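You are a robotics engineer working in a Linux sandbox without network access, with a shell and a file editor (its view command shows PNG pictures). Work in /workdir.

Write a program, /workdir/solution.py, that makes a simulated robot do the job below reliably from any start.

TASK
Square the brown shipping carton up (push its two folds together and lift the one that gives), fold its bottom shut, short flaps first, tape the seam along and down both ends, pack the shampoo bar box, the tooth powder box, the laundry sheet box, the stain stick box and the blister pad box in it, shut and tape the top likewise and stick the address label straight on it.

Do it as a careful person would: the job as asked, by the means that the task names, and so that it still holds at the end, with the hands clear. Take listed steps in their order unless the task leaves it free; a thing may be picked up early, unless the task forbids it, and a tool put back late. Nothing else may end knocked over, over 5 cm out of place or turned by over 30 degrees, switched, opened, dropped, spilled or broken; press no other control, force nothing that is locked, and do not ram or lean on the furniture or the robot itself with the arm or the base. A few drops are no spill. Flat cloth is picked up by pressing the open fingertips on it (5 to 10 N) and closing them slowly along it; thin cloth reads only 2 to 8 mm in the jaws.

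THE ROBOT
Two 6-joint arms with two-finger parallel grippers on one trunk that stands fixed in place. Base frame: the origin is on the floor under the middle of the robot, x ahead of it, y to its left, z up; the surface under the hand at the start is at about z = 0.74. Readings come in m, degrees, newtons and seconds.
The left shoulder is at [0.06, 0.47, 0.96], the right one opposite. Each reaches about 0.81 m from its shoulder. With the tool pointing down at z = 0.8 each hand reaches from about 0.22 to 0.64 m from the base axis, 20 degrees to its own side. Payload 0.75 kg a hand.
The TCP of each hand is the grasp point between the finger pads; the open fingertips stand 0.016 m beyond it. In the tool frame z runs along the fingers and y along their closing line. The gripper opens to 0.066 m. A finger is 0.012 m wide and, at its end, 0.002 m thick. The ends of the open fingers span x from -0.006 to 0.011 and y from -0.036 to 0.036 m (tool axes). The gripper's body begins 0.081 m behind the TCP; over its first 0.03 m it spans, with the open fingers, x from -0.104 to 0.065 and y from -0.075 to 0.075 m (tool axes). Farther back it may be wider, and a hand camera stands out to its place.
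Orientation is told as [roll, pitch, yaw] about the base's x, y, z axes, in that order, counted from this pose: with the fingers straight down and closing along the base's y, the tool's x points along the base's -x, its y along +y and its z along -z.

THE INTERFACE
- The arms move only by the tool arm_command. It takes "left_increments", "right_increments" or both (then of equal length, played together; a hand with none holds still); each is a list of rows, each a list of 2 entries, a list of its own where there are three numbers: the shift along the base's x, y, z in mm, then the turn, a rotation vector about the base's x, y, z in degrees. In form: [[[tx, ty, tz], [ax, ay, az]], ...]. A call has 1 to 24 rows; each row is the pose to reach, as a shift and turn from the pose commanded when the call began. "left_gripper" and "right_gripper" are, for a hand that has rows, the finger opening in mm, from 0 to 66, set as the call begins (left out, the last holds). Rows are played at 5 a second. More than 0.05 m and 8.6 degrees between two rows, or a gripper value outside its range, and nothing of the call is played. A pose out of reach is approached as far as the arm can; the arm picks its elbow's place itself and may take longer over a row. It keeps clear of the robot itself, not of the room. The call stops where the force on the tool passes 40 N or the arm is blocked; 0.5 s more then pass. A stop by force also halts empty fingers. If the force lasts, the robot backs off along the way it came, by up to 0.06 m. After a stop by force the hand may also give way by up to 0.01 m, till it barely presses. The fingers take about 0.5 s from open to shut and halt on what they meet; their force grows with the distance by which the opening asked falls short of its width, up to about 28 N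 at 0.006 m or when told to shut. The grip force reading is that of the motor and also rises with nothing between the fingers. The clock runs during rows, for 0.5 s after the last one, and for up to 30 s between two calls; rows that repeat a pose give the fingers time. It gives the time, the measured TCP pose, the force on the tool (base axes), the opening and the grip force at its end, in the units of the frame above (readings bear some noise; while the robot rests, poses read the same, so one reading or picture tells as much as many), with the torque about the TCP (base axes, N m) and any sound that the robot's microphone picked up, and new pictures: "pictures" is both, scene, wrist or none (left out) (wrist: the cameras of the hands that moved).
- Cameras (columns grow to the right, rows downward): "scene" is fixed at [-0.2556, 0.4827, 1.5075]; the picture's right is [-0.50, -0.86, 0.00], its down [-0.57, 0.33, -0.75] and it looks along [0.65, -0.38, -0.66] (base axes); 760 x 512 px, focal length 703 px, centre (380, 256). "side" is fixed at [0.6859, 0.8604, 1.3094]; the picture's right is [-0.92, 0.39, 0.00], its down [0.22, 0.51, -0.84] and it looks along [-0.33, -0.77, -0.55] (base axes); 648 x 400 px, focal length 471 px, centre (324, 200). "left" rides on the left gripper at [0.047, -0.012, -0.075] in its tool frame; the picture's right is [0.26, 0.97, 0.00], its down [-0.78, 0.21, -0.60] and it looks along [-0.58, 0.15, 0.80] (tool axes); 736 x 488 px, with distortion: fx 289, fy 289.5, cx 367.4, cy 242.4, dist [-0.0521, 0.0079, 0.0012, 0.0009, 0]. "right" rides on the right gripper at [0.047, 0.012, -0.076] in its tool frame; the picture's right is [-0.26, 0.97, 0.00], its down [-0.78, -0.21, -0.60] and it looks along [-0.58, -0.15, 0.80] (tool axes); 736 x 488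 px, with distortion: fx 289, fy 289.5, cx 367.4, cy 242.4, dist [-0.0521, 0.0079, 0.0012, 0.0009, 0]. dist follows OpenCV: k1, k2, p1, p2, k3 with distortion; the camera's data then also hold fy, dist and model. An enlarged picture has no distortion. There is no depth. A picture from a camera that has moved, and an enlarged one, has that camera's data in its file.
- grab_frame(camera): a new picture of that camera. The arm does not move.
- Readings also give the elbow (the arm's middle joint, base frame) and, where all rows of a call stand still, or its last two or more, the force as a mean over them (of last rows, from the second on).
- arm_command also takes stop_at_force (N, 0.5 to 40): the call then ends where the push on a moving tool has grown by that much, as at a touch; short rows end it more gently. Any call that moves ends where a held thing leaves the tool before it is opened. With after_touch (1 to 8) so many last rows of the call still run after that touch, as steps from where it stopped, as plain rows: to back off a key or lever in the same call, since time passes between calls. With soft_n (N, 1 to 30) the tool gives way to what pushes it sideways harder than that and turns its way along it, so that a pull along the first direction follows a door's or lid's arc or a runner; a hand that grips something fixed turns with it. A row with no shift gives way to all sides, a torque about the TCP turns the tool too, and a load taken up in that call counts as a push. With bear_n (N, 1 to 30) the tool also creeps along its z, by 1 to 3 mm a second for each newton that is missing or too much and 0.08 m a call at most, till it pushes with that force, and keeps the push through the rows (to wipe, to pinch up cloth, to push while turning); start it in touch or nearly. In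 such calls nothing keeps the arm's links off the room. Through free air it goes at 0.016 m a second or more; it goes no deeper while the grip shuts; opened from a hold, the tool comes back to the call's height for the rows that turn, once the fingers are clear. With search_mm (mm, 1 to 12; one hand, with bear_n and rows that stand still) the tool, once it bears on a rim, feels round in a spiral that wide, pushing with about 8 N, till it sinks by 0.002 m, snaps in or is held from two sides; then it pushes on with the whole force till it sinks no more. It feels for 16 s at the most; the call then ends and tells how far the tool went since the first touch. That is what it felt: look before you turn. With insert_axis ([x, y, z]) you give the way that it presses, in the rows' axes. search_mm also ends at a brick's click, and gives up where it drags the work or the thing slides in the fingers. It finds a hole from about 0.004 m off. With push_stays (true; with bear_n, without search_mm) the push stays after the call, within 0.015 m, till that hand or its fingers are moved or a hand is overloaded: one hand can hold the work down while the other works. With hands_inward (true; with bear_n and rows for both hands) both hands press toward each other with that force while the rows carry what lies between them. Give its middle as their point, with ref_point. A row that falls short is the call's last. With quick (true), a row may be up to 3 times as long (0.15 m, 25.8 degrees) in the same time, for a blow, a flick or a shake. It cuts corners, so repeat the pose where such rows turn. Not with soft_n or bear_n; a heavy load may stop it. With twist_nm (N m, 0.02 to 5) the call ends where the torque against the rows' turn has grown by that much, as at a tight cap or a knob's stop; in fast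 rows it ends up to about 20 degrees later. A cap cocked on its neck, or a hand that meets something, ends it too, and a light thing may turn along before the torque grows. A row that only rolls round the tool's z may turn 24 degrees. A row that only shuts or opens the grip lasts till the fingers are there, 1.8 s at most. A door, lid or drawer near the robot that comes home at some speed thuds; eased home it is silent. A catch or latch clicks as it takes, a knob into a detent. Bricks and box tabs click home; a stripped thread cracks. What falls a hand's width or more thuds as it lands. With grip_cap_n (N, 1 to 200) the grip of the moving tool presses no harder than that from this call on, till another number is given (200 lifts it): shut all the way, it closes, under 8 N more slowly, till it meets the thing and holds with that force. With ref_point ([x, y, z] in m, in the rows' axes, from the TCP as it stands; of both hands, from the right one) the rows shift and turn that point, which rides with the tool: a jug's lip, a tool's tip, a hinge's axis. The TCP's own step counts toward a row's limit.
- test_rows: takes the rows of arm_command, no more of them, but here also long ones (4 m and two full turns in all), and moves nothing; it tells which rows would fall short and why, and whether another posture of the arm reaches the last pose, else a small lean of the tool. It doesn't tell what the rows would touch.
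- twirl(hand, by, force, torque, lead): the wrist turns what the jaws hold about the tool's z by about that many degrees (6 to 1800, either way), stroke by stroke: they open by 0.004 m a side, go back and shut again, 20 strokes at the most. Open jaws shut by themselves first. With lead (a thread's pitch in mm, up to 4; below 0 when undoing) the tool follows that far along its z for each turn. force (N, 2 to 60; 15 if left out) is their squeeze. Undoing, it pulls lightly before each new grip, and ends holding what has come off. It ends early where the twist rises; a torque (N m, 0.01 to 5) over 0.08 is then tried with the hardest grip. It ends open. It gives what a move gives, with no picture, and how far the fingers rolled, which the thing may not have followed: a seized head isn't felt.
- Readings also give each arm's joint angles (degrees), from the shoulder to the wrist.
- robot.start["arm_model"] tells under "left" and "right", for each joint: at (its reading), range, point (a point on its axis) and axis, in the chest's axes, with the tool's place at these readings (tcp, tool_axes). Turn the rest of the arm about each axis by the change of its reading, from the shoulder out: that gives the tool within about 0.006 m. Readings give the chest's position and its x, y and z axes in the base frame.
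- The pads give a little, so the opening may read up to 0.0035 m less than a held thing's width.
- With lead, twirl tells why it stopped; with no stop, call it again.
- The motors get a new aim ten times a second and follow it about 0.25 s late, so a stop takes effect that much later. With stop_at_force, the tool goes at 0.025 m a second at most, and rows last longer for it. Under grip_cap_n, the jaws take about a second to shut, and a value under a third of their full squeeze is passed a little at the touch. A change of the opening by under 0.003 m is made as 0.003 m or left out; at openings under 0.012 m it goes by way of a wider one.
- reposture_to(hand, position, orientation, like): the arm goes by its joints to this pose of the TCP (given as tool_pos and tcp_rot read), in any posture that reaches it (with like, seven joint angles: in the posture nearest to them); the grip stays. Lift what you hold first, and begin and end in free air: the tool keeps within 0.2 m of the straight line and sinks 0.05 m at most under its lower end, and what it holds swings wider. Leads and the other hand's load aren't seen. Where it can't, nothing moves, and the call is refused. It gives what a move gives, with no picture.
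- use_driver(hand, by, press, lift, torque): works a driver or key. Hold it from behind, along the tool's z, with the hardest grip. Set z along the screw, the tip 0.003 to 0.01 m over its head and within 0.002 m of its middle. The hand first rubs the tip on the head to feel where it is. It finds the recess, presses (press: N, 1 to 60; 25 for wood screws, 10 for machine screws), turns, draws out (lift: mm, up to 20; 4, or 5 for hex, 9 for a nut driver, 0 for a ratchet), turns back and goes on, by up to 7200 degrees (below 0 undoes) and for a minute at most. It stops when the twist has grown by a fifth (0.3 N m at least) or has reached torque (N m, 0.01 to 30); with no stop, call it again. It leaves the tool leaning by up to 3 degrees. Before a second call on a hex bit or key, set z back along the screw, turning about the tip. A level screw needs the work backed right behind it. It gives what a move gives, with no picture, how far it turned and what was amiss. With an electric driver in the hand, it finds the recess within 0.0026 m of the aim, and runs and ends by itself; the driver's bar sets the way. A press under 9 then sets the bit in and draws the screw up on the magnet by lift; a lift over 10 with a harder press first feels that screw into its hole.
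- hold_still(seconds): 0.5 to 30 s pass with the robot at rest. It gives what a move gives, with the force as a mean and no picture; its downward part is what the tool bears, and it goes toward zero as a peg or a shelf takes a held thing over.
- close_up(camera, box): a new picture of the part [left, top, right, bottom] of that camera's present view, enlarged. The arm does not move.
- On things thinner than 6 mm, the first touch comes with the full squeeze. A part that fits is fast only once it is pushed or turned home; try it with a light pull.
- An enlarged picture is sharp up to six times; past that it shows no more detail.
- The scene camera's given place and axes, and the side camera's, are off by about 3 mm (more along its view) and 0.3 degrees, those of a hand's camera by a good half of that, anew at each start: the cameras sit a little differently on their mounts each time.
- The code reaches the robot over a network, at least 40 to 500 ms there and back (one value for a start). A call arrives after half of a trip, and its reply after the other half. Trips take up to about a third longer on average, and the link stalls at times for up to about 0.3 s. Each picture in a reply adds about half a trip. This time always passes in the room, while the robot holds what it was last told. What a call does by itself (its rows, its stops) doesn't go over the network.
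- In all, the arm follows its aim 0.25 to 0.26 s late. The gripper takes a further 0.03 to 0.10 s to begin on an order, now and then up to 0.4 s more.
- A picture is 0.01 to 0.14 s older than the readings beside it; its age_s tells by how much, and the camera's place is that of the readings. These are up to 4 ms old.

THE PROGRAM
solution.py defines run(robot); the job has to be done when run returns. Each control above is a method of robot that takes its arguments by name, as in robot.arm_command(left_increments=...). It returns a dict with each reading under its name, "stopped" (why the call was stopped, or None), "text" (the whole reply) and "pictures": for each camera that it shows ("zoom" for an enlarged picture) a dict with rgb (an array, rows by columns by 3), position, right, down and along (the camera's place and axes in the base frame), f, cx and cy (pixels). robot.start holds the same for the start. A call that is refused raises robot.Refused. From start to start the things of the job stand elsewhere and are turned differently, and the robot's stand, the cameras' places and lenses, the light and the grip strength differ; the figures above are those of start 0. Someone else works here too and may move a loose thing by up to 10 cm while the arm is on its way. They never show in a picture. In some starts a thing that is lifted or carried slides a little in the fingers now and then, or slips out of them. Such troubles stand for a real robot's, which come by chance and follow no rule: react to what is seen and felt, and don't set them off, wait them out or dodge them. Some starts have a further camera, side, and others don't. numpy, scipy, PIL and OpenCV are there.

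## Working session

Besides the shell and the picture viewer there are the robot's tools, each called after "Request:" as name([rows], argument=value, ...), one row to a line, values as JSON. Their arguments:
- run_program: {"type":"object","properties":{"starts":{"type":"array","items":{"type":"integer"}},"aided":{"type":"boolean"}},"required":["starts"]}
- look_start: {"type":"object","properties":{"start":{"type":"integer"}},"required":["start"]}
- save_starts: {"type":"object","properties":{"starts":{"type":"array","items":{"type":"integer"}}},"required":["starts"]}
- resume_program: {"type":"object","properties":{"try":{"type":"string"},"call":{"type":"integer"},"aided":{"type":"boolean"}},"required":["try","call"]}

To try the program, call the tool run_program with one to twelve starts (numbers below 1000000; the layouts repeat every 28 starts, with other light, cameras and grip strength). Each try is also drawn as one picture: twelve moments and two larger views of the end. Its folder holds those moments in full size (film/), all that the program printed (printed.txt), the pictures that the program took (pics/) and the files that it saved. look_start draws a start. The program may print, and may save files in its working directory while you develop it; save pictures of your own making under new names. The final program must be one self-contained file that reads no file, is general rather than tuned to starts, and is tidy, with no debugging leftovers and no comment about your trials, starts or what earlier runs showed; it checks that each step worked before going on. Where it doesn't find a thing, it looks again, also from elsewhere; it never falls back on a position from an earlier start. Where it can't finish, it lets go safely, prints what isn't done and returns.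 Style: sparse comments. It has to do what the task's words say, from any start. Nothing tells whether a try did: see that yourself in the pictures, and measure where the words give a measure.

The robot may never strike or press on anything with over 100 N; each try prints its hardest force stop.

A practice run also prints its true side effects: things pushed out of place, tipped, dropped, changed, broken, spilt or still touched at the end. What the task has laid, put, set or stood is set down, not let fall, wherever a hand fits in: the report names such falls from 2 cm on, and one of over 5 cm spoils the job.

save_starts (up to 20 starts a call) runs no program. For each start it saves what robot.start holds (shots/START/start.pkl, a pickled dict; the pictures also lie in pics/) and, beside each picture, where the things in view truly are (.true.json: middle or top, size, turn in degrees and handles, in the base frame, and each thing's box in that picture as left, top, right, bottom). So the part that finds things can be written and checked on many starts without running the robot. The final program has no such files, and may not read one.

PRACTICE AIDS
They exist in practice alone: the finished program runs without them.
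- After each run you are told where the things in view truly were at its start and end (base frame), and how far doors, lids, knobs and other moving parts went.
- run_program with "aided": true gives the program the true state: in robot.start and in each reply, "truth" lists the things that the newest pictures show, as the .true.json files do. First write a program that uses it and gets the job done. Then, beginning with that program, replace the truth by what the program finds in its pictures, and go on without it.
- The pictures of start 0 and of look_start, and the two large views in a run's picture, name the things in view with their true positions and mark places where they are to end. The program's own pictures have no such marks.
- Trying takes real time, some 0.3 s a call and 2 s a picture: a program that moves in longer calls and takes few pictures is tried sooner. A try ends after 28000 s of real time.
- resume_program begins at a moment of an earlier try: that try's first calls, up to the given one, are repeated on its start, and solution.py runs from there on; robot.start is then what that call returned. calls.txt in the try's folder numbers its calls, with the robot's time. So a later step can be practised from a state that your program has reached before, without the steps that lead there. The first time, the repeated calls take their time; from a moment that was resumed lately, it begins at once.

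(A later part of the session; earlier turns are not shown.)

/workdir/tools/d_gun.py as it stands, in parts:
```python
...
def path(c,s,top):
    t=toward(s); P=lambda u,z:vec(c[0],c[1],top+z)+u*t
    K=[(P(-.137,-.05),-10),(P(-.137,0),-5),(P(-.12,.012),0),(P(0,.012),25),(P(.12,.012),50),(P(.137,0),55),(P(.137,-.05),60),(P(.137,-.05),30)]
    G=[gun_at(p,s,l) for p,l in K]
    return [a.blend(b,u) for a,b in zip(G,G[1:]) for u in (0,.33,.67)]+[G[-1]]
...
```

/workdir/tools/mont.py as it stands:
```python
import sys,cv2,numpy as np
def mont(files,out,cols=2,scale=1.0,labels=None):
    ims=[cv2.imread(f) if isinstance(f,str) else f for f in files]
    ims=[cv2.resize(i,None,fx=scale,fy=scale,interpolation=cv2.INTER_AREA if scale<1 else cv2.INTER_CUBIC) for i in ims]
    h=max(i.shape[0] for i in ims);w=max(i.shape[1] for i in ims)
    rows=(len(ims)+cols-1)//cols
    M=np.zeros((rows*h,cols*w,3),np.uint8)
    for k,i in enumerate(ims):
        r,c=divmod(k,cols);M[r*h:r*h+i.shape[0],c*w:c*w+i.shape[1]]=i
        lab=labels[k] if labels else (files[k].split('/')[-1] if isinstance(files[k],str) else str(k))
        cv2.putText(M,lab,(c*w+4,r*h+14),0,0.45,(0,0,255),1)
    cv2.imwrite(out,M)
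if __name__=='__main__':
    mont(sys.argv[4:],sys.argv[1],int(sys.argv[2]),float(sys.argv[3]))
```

View /workdir/view/end0.png

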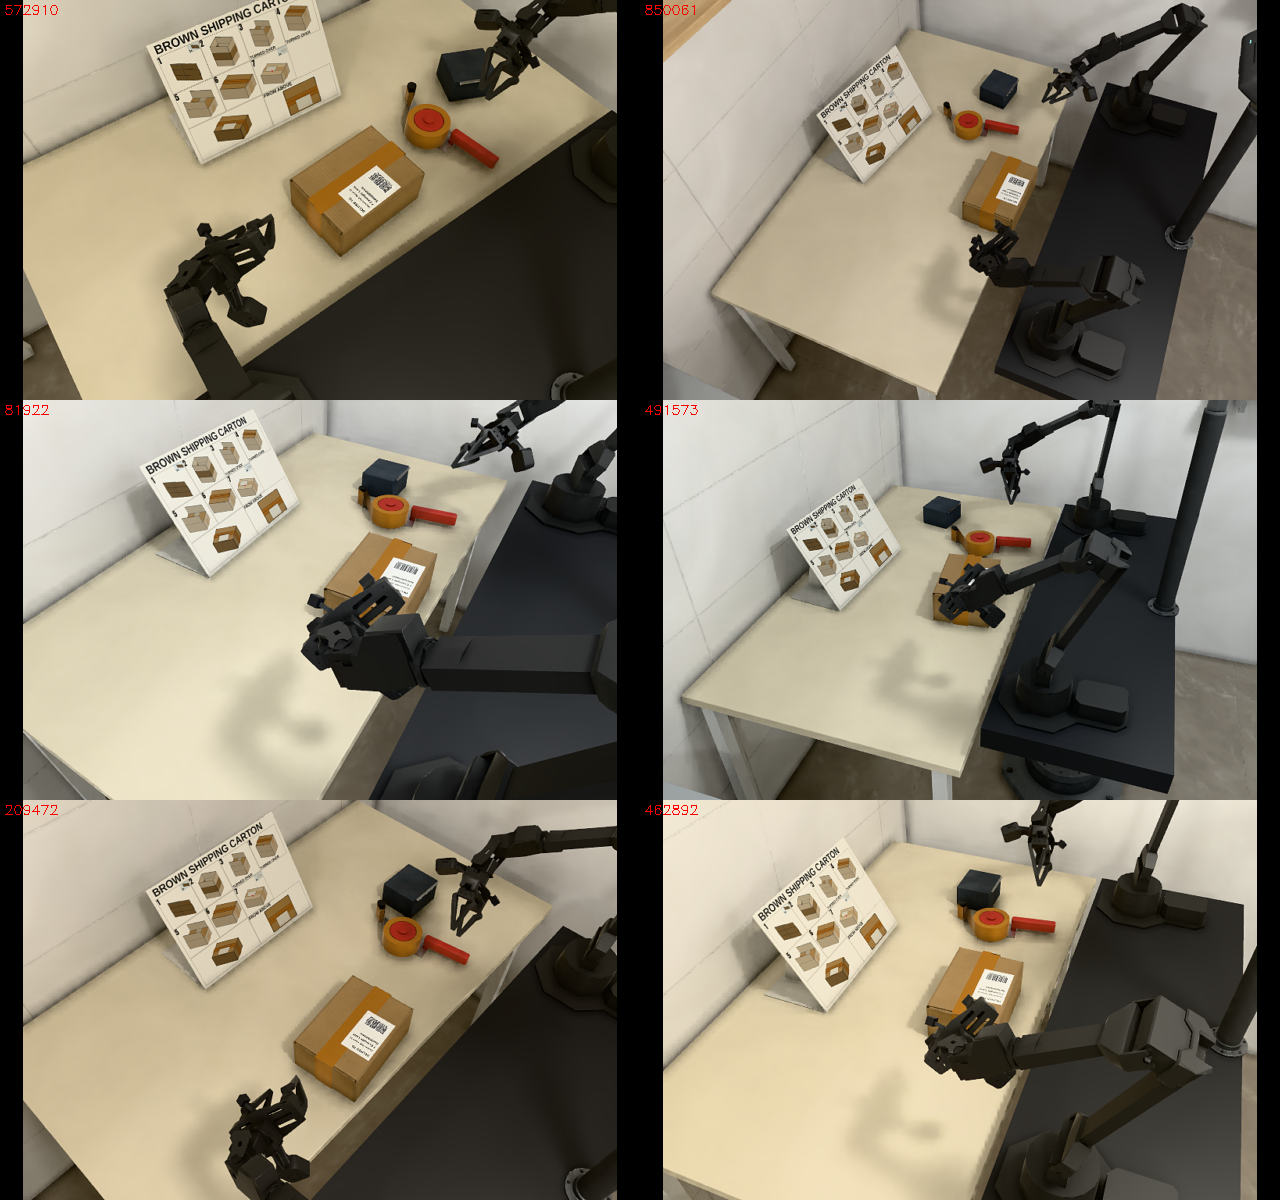

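View /workdir/view/end1.png

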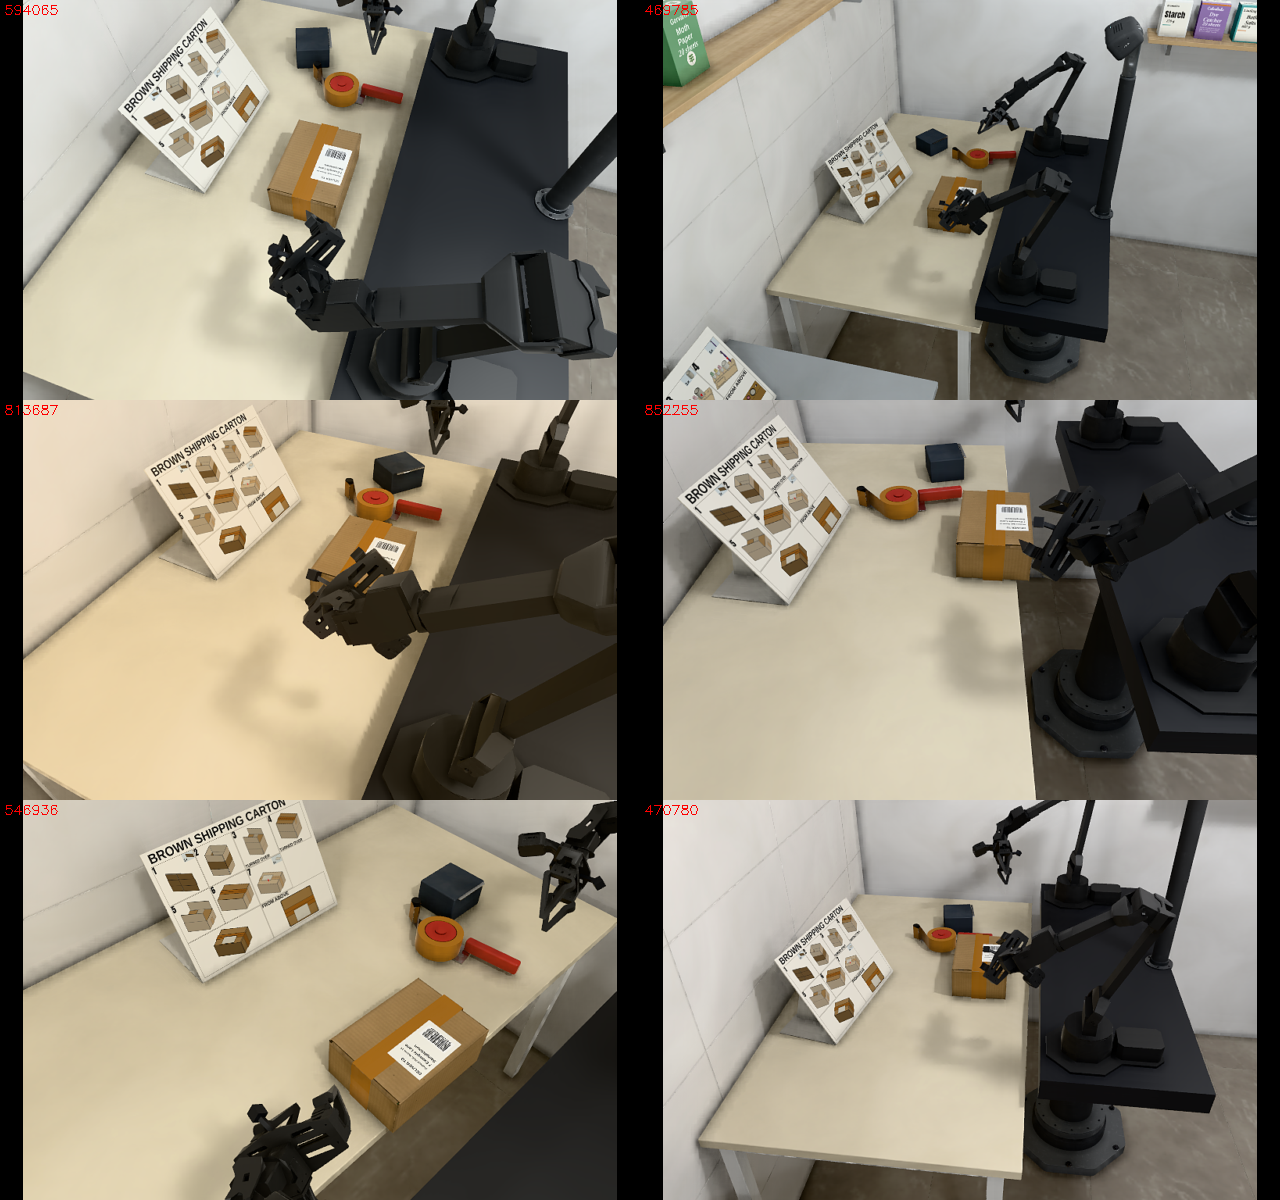

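```bash
cd /workdir && ls runs/088_start572910/pics/*.png | xargs -n1 basename | tr '\n' ' '; echo; sed -n 1,12p runs/088_start572910/calls.txt; tail -12 runs/088_start572910/calls.txt; cat tools/pic.py; grep -n "^def \|^class \|    def " solution.py | sed -n 1,400p | tr '\n' ' ' | cut -c1-9000
```

```text
000_left.png 000_right.png 000_scene.png 000_side.png 001_scene.png 002_side.png 003_scene.png 004_side.png 006_left.png 007_right.png 010_left.png 011_right.png 014_left.png 015_right.png 018_left.png 019_right.png 020_scene.png 021_side.png 025_left.png 026_right.png 029_left.png 030_right.png 032_left.png 034_right.png 037_left.png 039_left.png 052_scene.png 053_side.png 055_left.png 059_left.png 063_left.png 068_scene.png 069_side.png 071_left.png 074_zoom.png 075_zoom.png 076_left.png 077_right.png 088_zoom.png 089_zoom.png 090_left.png 091_right.png 097_zoom.png 098_zoom.png 099_left.png 100_right.png 128_zoom.png 129_zoom.png 131_left.png 132_right.png 144_zoom.png 145_zoom.png 146_left.png 147_right.png 157_zoom.png 158_zoom.png 159_left.png 160_right.png 175_zoom.png 176_zoom.png 177_left.png 178_right.png 187_zoom.png 188_zoom.png 189_left.png 191_right.png 193_zoom.png 194_zoom.png 195_right.png 199_right.png 207_right.png 236_right.png 246_zoom.png 247_zoom.png 248_left.png 249_right.png 250_right.png 258_zoom.png 259_zoom.png 260_left.png 261_right.png 267_zoom.png 269_zoom.png 270_left.png 271_right.png 273_zoom.png 274_zoom.png 275_left.png 276_right.png 277_right.png 283_zoom.png 284_zoom.png 286_right.png 290_right.png 297_right.png 324_right.png 334_zoom.png 335_zoom.png 336_left.png 337_right.png 338_right.png 351_zoom.png 352_zoom.png 353_left.png 354_right.png 367_zoom.png 368_zoom.png 369_left.png 370_right.png 371_scene.png 372_side.png 374_left.png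 376_left.png 378_left.png 385_zoom.png 386_zoom.png 387_left.png 389_right.png 397_left.png 398_scene.png 399_side.png 401_left.png 404_left.png 406_left.png 413_zoom.png 414_zoom.png 415_left.png 416_right.png 425_left.png 426_scene.png 427_side.png 429_left.png 432_left.png 435_left.png 443_zoom.png 444_zoom.png 445_left.png 446_right.png 456_left.png 457_scene.png 458_side.png 460_left.png 464_left.png 467_left.png 475_zoom.png 476_zoom.png 477_left.png 478_right.png 487_left.png 488_scene.png 489_side.png 491_left.png 494_left.png 497_left.png 503_zoom.png 504_zoom.png 505_left.png 506_right.png 515_left.png 522_zoom.png 523_zoom.png 524_left.png 525_right.png 541_zoom.png 542_zoom.png 543_left.png 544_right.png 552_zoom.png 553_zoom.png 554_left.png 555_right.png 557_zoom.png 558_zoom.png 559_right.png 563_right.png 571_right.png 597_right.png 606_zoom.png 607_zoom.png 608_left.png 609_right.png 610_right.png 617_zoom.png 618_zoom.png 619_left.png 620_right.png 627_zoom.png 628_zoom.png 629_left.png 630_right.png 636_zoom.png 637_zoom.png 638_left.png 639_right.png 641_zoom.png 642_zoom.png 643_left.png 644_right.png 645_right.png 650_zoom.png 651_zoom.png 652_right.png 657_right.png 664_right.png 690_right.png 699_zoom.png 700_zoom.png 701_left.png 702_right.png 703_right.png 705_zoom.png 706_zoom.png 707_right.png 719_zoom.png 720_zoom.png 721_left.png 723_right.png 726_left.png 729_left.png 760_zoom.png 761_zoom.png 762_left.png 763_right.png 764_zoom.png 765_zoom.png 767_left.png 768_right.png 
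1 0.3 s grab_frame
2 1.1 s grab_frame
3 2.2 s grab_frame
4 3.2 s grab_frame
5 6.5 s arm_command
6 7.0 s grab_frame
7 7.8 s grab_frame
8 11.8 s arm_command
9 12.3 s grab_frame
10 13.1 s grab_frame
11 16.2 s arm_command
12 16.8 s grab_frame
700 1422.3 s arm_command
701 1424.0 s arm_command
702 1425.9 s arm_command
703 1429.2 s arm_command
704 1429.9 s close_up
705 1430.7 s close_up
706 1431.5 s grab_frame
707 1432.3 s grab_frame
708 1433.3 s close_up
709 1434.2 s close_up
710 1435.0 s grab_frame
711 1435.9 s grab_frame
"""pic.py RUN START call... : the picture files of these call numbers"""
import sys, glob, os, re
def files(d):
    calls=[l.split() for l in open(d+'/calls.txt')]
    n=[int(c[0]) for c in calls if c[-1] in ('close_up','grab_frame')]
    fs=[f for f in sorted(glob.glob(d+'/pics/*.png'), key=lambda f:int(os.path.basename(f).split('_')[0])) if not os.path.basename(f).startswith('000')]
    return dict(zip(n,fs))
if __name__=='__main__':
    m=files('runs/%03d_start%s'%(int(sys.argv[1]),sys.argv[2])); print(*[m[int(k)] for k in sys.argv[3:]])
17:def vec(*a): 21:def unit(v): 26:def norm(v): 30:def grid(*axes): 34:def sincos(degrees): 38:def rot(axis, degrees): 42:def rotvec(R): 46:def from_rotvec(v): 50:def wrap(a, period=360.0): 54:def heading(v): 58:def toward(azimuth, dip=0.0): 63:class Pose: 64:    def __init__(self, p, R=None): 69:    def yaw(self): 72:    def __matmul__(self, o): 77:    def inv(self): 80:    def moved(self, d): 83:    def turned(self, axis, degrees, about=None): 88:    def blend(self, o, s): 91:    def gap(self, o): 95:def level(x, y, z, yaw): 99:def aim(fingers, closing): 106:def from_rpy(rpy): 110:class Block: 115:    def __init__(self, pose, size): 118:    def at(self, frame): 121:    def distance(self, points): 125:    def corners(self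): 129:class Chain: 132:    def __init__(self, model, chest): 146:    def solve(self, pose, near=None): 172:    def links(self, q): 182:    def forward(self, q): 185:    def torques(self, q, loads=()): 201:def fingers(jaws): 206:def hand(azimuth, dip, roll=0.0): 212:def tip_at(p, R, x=0.0025, y=0.0): 216:class Arm: 224:    def __init__(self, name, start): 234:    def read(self, reply): 239:    def empty(self): 242:    def strain(self, q): 245:    def true_joints(self, q): 249:    def pose(self): 252:    def let_be(self): 256:    def resume(self): 261:    def make_sure(self): 267:    def command(self, pose): 279:    def learn(self): 285:    def ease(self, poses): 289:    def drawn_in(self, pose, margin=4): 295:    def in_sight(self): 302:    def room(self, pose, jaws, blocks): 314:    def tip(self): 318:    def lag(self): 326:def hue_chart(): 339:def weigh(*pairs): 347:class View: 350:    def __init__(self, picture, name): 361:    def depth(self, points): 364:    def steepness(self, points): 368:    def project(self, points, pose=None): 373:    def sample(self, image, pixels, outside=0, how=cv2.INTER_LINEAR): 379:    def kinds_at(self, points): 383:    def logs(self): 387:    def colours(self): 395:    def kinds(self): 402:def table_colour(views): 417:class Trouble(Exception): 421:def each(value): 425:class Machine: 428:    def __init__(self, robot): 434:    def obstacles(self): 437:    def touch_with(self, left, right=None): 440:    def move(self, left=None, right=None, speed=0.15, turn=37.0, grip=None, push=None, rest=0, may_stop=False, **options): 488:    def both(self, pairs, **options): 498:    def settle(self, *arms, within=0.0008, tries=1): 509:    def feel(self, *arms, first=0.006, reach=0.02, step=0.003): 519:    def route(self, arm, goal): 534:    def swing(self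, left=None, right=None, **options): 541:def refine(residuals, x, spread, scale, rounds=2, worth=1): 556:class Outline: 559:    def __init__(self, blocks, weights, spacing): 567:    def points(self, blocks): 571:    def rim(self, view, blocks, off): 590:    def across(self, view, px, n, steps): 593:    def find(self, view, blocks, off, reach): 607:    def agreement(self, views, blocks, offs): 618:class Fit: 621:    def __init__(self, views, shape, spread, weights, reach=25, spacing=0.012, foot=1.0): 631:            def residuals(y, x=x): 643:class Plan: 650:    def spots(cls, z): 654:    def evidence(cls, views, weights, z): 662:    def search(cls, evidence, blocks, yaws, count=1, setting=None): 682:    def read(cls, chart, points): 714:def nudged(pose, x): 718:def place(views, blocks, weights, guess, reach=25, spacing=0.01): 725:def best_of(fits, share=0.5, support=12): 736:def kinds_over(views, block): 740:def share_of(views, block, *colours): 746:def find_flat(views): 751:        def slots(pose): 763:def find_box(views, name, near=None): 770:    def fitted(size, guess): 776:    def tries(): 792:def find_handle(views, rise=0.0): 800:def find_gun(views, near=None, fell=False): 804:    def checked(fit): 811:    def lying(guess): 814:    def leaning(guess): 820:    def tries(): 837:def find_label(views, near=None): 841:    def fitted(guess): 850:    def tries(): 861:def find_table(views, least): 866:    def rims(axis, way): 880:class Carton: 883:    def __init__(self, pose, corner=90.0, upper=OPEN, lower=OPEN): 887:    def standing(self): 890:    def but(self, **changes): 893:    def opened(self, corner): 898:    def hinge(self, k, end=1): 908:    def flap(self, k, angle): 911:    def blocks(self): 920:    def hull(self): 924:    def resting(self): 928:def find_carton(views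, guess, skew=3.0, flaps=4.0, others=()): 930:    def fitted(start): 938:    def tries(): 957:def flat_outline(slots): 974:def flat_edges(view, camera, points, along, outward, reach): 976:    def tones(px): 1002:def calibrate(views, arms, flat, first_reach=45): 1009:    def parts(x): 1013:    def cameras(x): 1018:    def misses(x): 1039:class Watching(Machine): 1042:    def __init__(self, robot): 1049:    def obstacles(self, but=None): 1060:    def picture(self, name, at=None, half=0.25): 1079:    def look(self, at=None, half=0.25, hands=HANDS): 1082:    def past_carton(self, views): 1088:    def facing(self, arm, eye, at): 1090:        def cost(pose): 1097:    def watch(self, at, find, what, hands=HANDS, offset=(-0.06, 0.28, 0.21), half=0.25): 1108:    def see_flat(self): 1113:    def see_carton(self, guess=None, **looseness): 1118:    def glance(self, **looseness): 1123:    def see_gun(self): 1124:        def watch(at, find): 1132:    def see_label(self): 1136:    def learn_arms(self): 1158:    def chart_table(self, views): 1168:    def survey(self): 1190:def box_grip(box, pitch, shift): 1196:def jaws_for(box): 1200:def best_grip(arm, box, blocks, pitches, shifts): 1213:def footprint(box): 1217:class Handling(Watching): 1220:    def sighted(self, arm, name, box): 1222:        def stays(seen): 1234:    def still_there(self, arm, name, box): 1239:    def pick(self, arm, name, box, grip): 1259:    def set_down(self, arm, pose, jaws): 1268:    def put_down(self, arm, there): 1276:    def handy(self, name, box): 1281:    def parking(self, arm, name, box, grip, zones): 1298:    def pull_in(self, arm, name, far): 1323:    def put_aside(self, names, lanes=()): 1350:    def find_boxes(self): 1370:class Folds: 1375:    def __init__(self, flat): 1379:    def arc(self, angle): 1382: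    def stop(self, along=0.0, up=0.0, dip=66): 1385:    def hook(self, angle, along=0.0, up=0.0, dip=76): 1389:    def squeeze(self, force, down): 1393:class Squaring(Handling): 1394:    def choose_place(self): 1404:    def lies_well(self, flat): 1410:    def make_room(self): 1424:    def drag(self, flat, goal): 1450:    def slide_flat(self): 1457:    def apart(self, folds): 1460:    def prise(self, folds): 1486:    def catch(self, folds, ajar): 1496:    def raise_wall(self, folds, span, first, over=137): 1524:    def square(self): 1547:    def stand(self): 1576:def on_short_flaps(carton, angle, aside, out=0.0, up=0.0): 1582:def across_corners(carton, roll, jaws, up=(0, 0), along=0.085): 1588:def on_long_flaps(carton, angle, out=0.0, up=0.0): 1593:def astride_seam(carton, along, up=0.0): 1597:class Folding(Squaring): 1598:    def fold_short(self): 1613:    def break_long(self): 1633:    def shut_long(self): 1653:    def hold_seam(self): 1659:    def leave_seam(self): 1671:def gun_at(roller, azimuth, pitch): 1679:def gun_grasp(dip, pinch=PINCH): 1688:def on_edge(gun): 1692:def find_held_gun(view, tool): 1703:    def score(x): 1718:def find_bare(view, carton): 1720:    def depth(spot): 1729:class Taping(Folding): 1730:    def gun_room(self, gun, blocks=None): 1734:    def gun_lift(self, gun): 1741:        def tipped(s, drag): 1744:        def options(): 1758:    def handle_room(self, gun): 1763:    def table_room(self, gun): 1766:    def drag_gun(self, spot, shift, there): 1770:        def ease(pose): 1784:    def topple_gun(self): 1794:    def slide_gun(self): 1796:        def worth(shift): 1804:    def take_gun(self): 1833:    def see_grip(self): 1841:    def carry_gun(self, pose): 1848:    def put_gun(self): 1864:    def roller_at(self, along, across, up, pitch=30, nod=0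): 1869:    def tape_seam(self, bare): 1882:    def tape_wall(self, heights): 1886:        def at(out, up): 1899:    def see_tape(self): 1903:    def tape_half(self): 1926:def round_corners(pose, corner, dip, out=0.0, up=0.0): 1933:class Turning(Taping): 1934:    def shove(self, turn=0.0): 1962:    def roll_over(self, end, result, spot, dip): 1966:        def at(pose, out=0.0, up=0.0): 1987:    def lay_over(self): 1992:    def set_upright(self): 2002:def stowed(carton, box, grip, end, roll): 2012:def by_label(turn, dip, back=0.0, up=0.0): 2017:def on_label(spot, along, up=0.0): 2021:def find_held_label(view, pinch): 2023:    def fitted(turn): 2034:class Packing(Turning): 2035:    def stow(self, box, grip, end, roll): 2038:        def entry(): 2056:    def is_packed(self, name): 2063:    def pack(self, name): 2079:    def take_label(self, spot): 2104:    def line_up_label(self): 2129:    def is_labelled(self): 2132:    def lay_label(self): 2150:    def press_label(self): 2164:class Job(Packing): 2165:    def __init__(self, robot): 2170:    def 
```

```bash
cd /workdir && python - <<'E'
import sys,glob,cv2,os
sys.path.insert(0,'tools')
from mont import mont
S=[572910,850061,81922,491573,209472,462892,594065,469785,813687,852255,546936,470780]
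def pics(s): return sorted(glob.glob(f'runs/088_start{s}/pics/*.png'), key=lambda f:int(os.path.basename(f).split('_')[0]))
for k in range(2):
    ims=[];labs=[]
    for s in S[6*k:6*k+6]:
        P=pics(s)
        for f in P[-4:]:
            im=cv2.imread(f)
            h,w=im.shape[:2]
            sc=min(480/w,320/h)
            ims.append(cv2.resize(im,None,fx=sc,fy=sc,interpolation=cv2.INTER_AREA)); labs.append(f'{s} {os.path.basename(f)}')
    mont(ims,f'view/last{k}.png',4,1.0,labs)
E
sed -n 2164,2267p solution.py
```

```text
class Job(Packing):
    def __init__(self, robot):
        super().__init__(robot)
        self.squaring = cycle(SQUARING)
        self.gun_place, self.grip, self.label_turn = None, HANGING, None

    def steps(self):
        def closing(side):
            return [(f"fold the {side}'s short flaps", self.fold_short), (f"bend the {side}'s long flaps in", self.break_long),
                    (f"shut the {side}", self.shut_long), (f"tape the {side}'s first half", self.tape_half),
                    ("turn the carton", partial(self.shove, -180)), (f"tape the {side}'s second half", self.tape_half)]

        return [("learn the arms", self.learn_arms), ("find the things", self.survey), ("make room", self.make_room),
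                ("square the carton up", self.square), ("stand it on end", self.stand), *closing("bottom"),
                ("lay the carton over", self.lay_over), ("set it upright", self.set_upright),
                *[(f"pack the {name} box", partial(self.pack, name)) for name in STOWAGE], *closing("top"),
                ("lay the label on", self.lay_label), ("press it down", self.press_label)]

    def open_free_hands(self, jaws):
        free = [name for name, arm in self.arms.items() if not arm.cargo]
        if free:
            self.move(grip=dict.fromkeys(free, jaws), rest=2, may_stop=True, grip_cap_n=200)

    def back_off(self):
        """Take the hands away from whatever they touch."""
        self.move(push=each(0), rest=2, may_stop=True)
        for arm in self.arms.values():
            if arm.cargo not in (None, "label") and arm.width < 0.012:
                if arm.cargo == "gun":
                    self.gun_fell, self.gun = True, level(*(arm.pose @ self.grip.p)[:2], GUN_LEVEL, self.gun.yaw)
                arm.empty()
        self.open_free_hands(50)
        ways = []
        for arm in self.arms.values():
            back = arm.goal.moved((0.01 * Z - 0.03 * arm.goal.R[:, 2]) * (arm.goal.p[2] < 1.02))
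            rise = max(np.clip(back.p[2] + 0.1, 0.98, 1.1) - back.p[2], 0)
            ways.append([back, arm.drawn_in(back.moved(rise * Z))])
        if self.move(*ways, speed=0.08, may_stop=True):
            self.left.make_sure()
            self.right.make_sure()

    def unload(self):
        """Put back what the hands hold."""
        for arm in self.arms.values():
            if arm.cargo == "gun":
                self.put_gun()
            if arm.cargo in self.boxes:
                self.put_down(arm, self.boxes[arm.cargo])

    def recover(self, before):
        """Free the hands and see how things stand. The carton may still be as it was before the step."""
        self.back_off()
        self.unload()
        if self.carton:
            try:
                self.see_carton(skew=15 if self.flat else 5, flaps=15, others=[before] if before else [])
            except Trouble:
                self.carton = None if self.flat else self.carton
                raise
        if self.gun_fell:
            self.see_gun()
            if self.gun_place and np.any(np.array(self.gun.gap(self.gun_place)) > (0.02, 10)):
                self.take_gun()
                self.put_gun()
            self.gun_fell = False

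    def attempt(self, step):
        """Gives None once the step has worked, else what went wrong last."""
        before = self.carton
        for k in range(5):
            try:
                if k:
                    self.recover(before)
                step()
                return None
            except (Trouble, self.robot.Refused) as trouble:
                why = str(trouble)
        return why

    def let_go(self):
        """Put back what the hands hold, or else lower it till it rests."""
        with suppress(Trouble, self.robot.Refused):
            self.back_off()
            self.unload()
        for arm in self.arms.values():
            if arm.cargo:
                low = arm.goal.moved((TABLE + 0.03 - arm.goal.p[2]) * Z)
                self.move(**{arm.name: low}, speed=0.025, may_stop=True, stop_at_force=20)
                arm.empty()
        self.back_off()

    def work(self):
        steps = self.steps()
        for k, (_, step) in enumerate(steps):
            why = self.attempt(step)
            if why:
                with suppress(self.robot.Refused):
                    self.let_go()
                print(f"Gave up: {why}. Not done:", "; ".join(what for what, _ in steps[k:]))
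                return


def run(robot):
    Job(robot).work()
```

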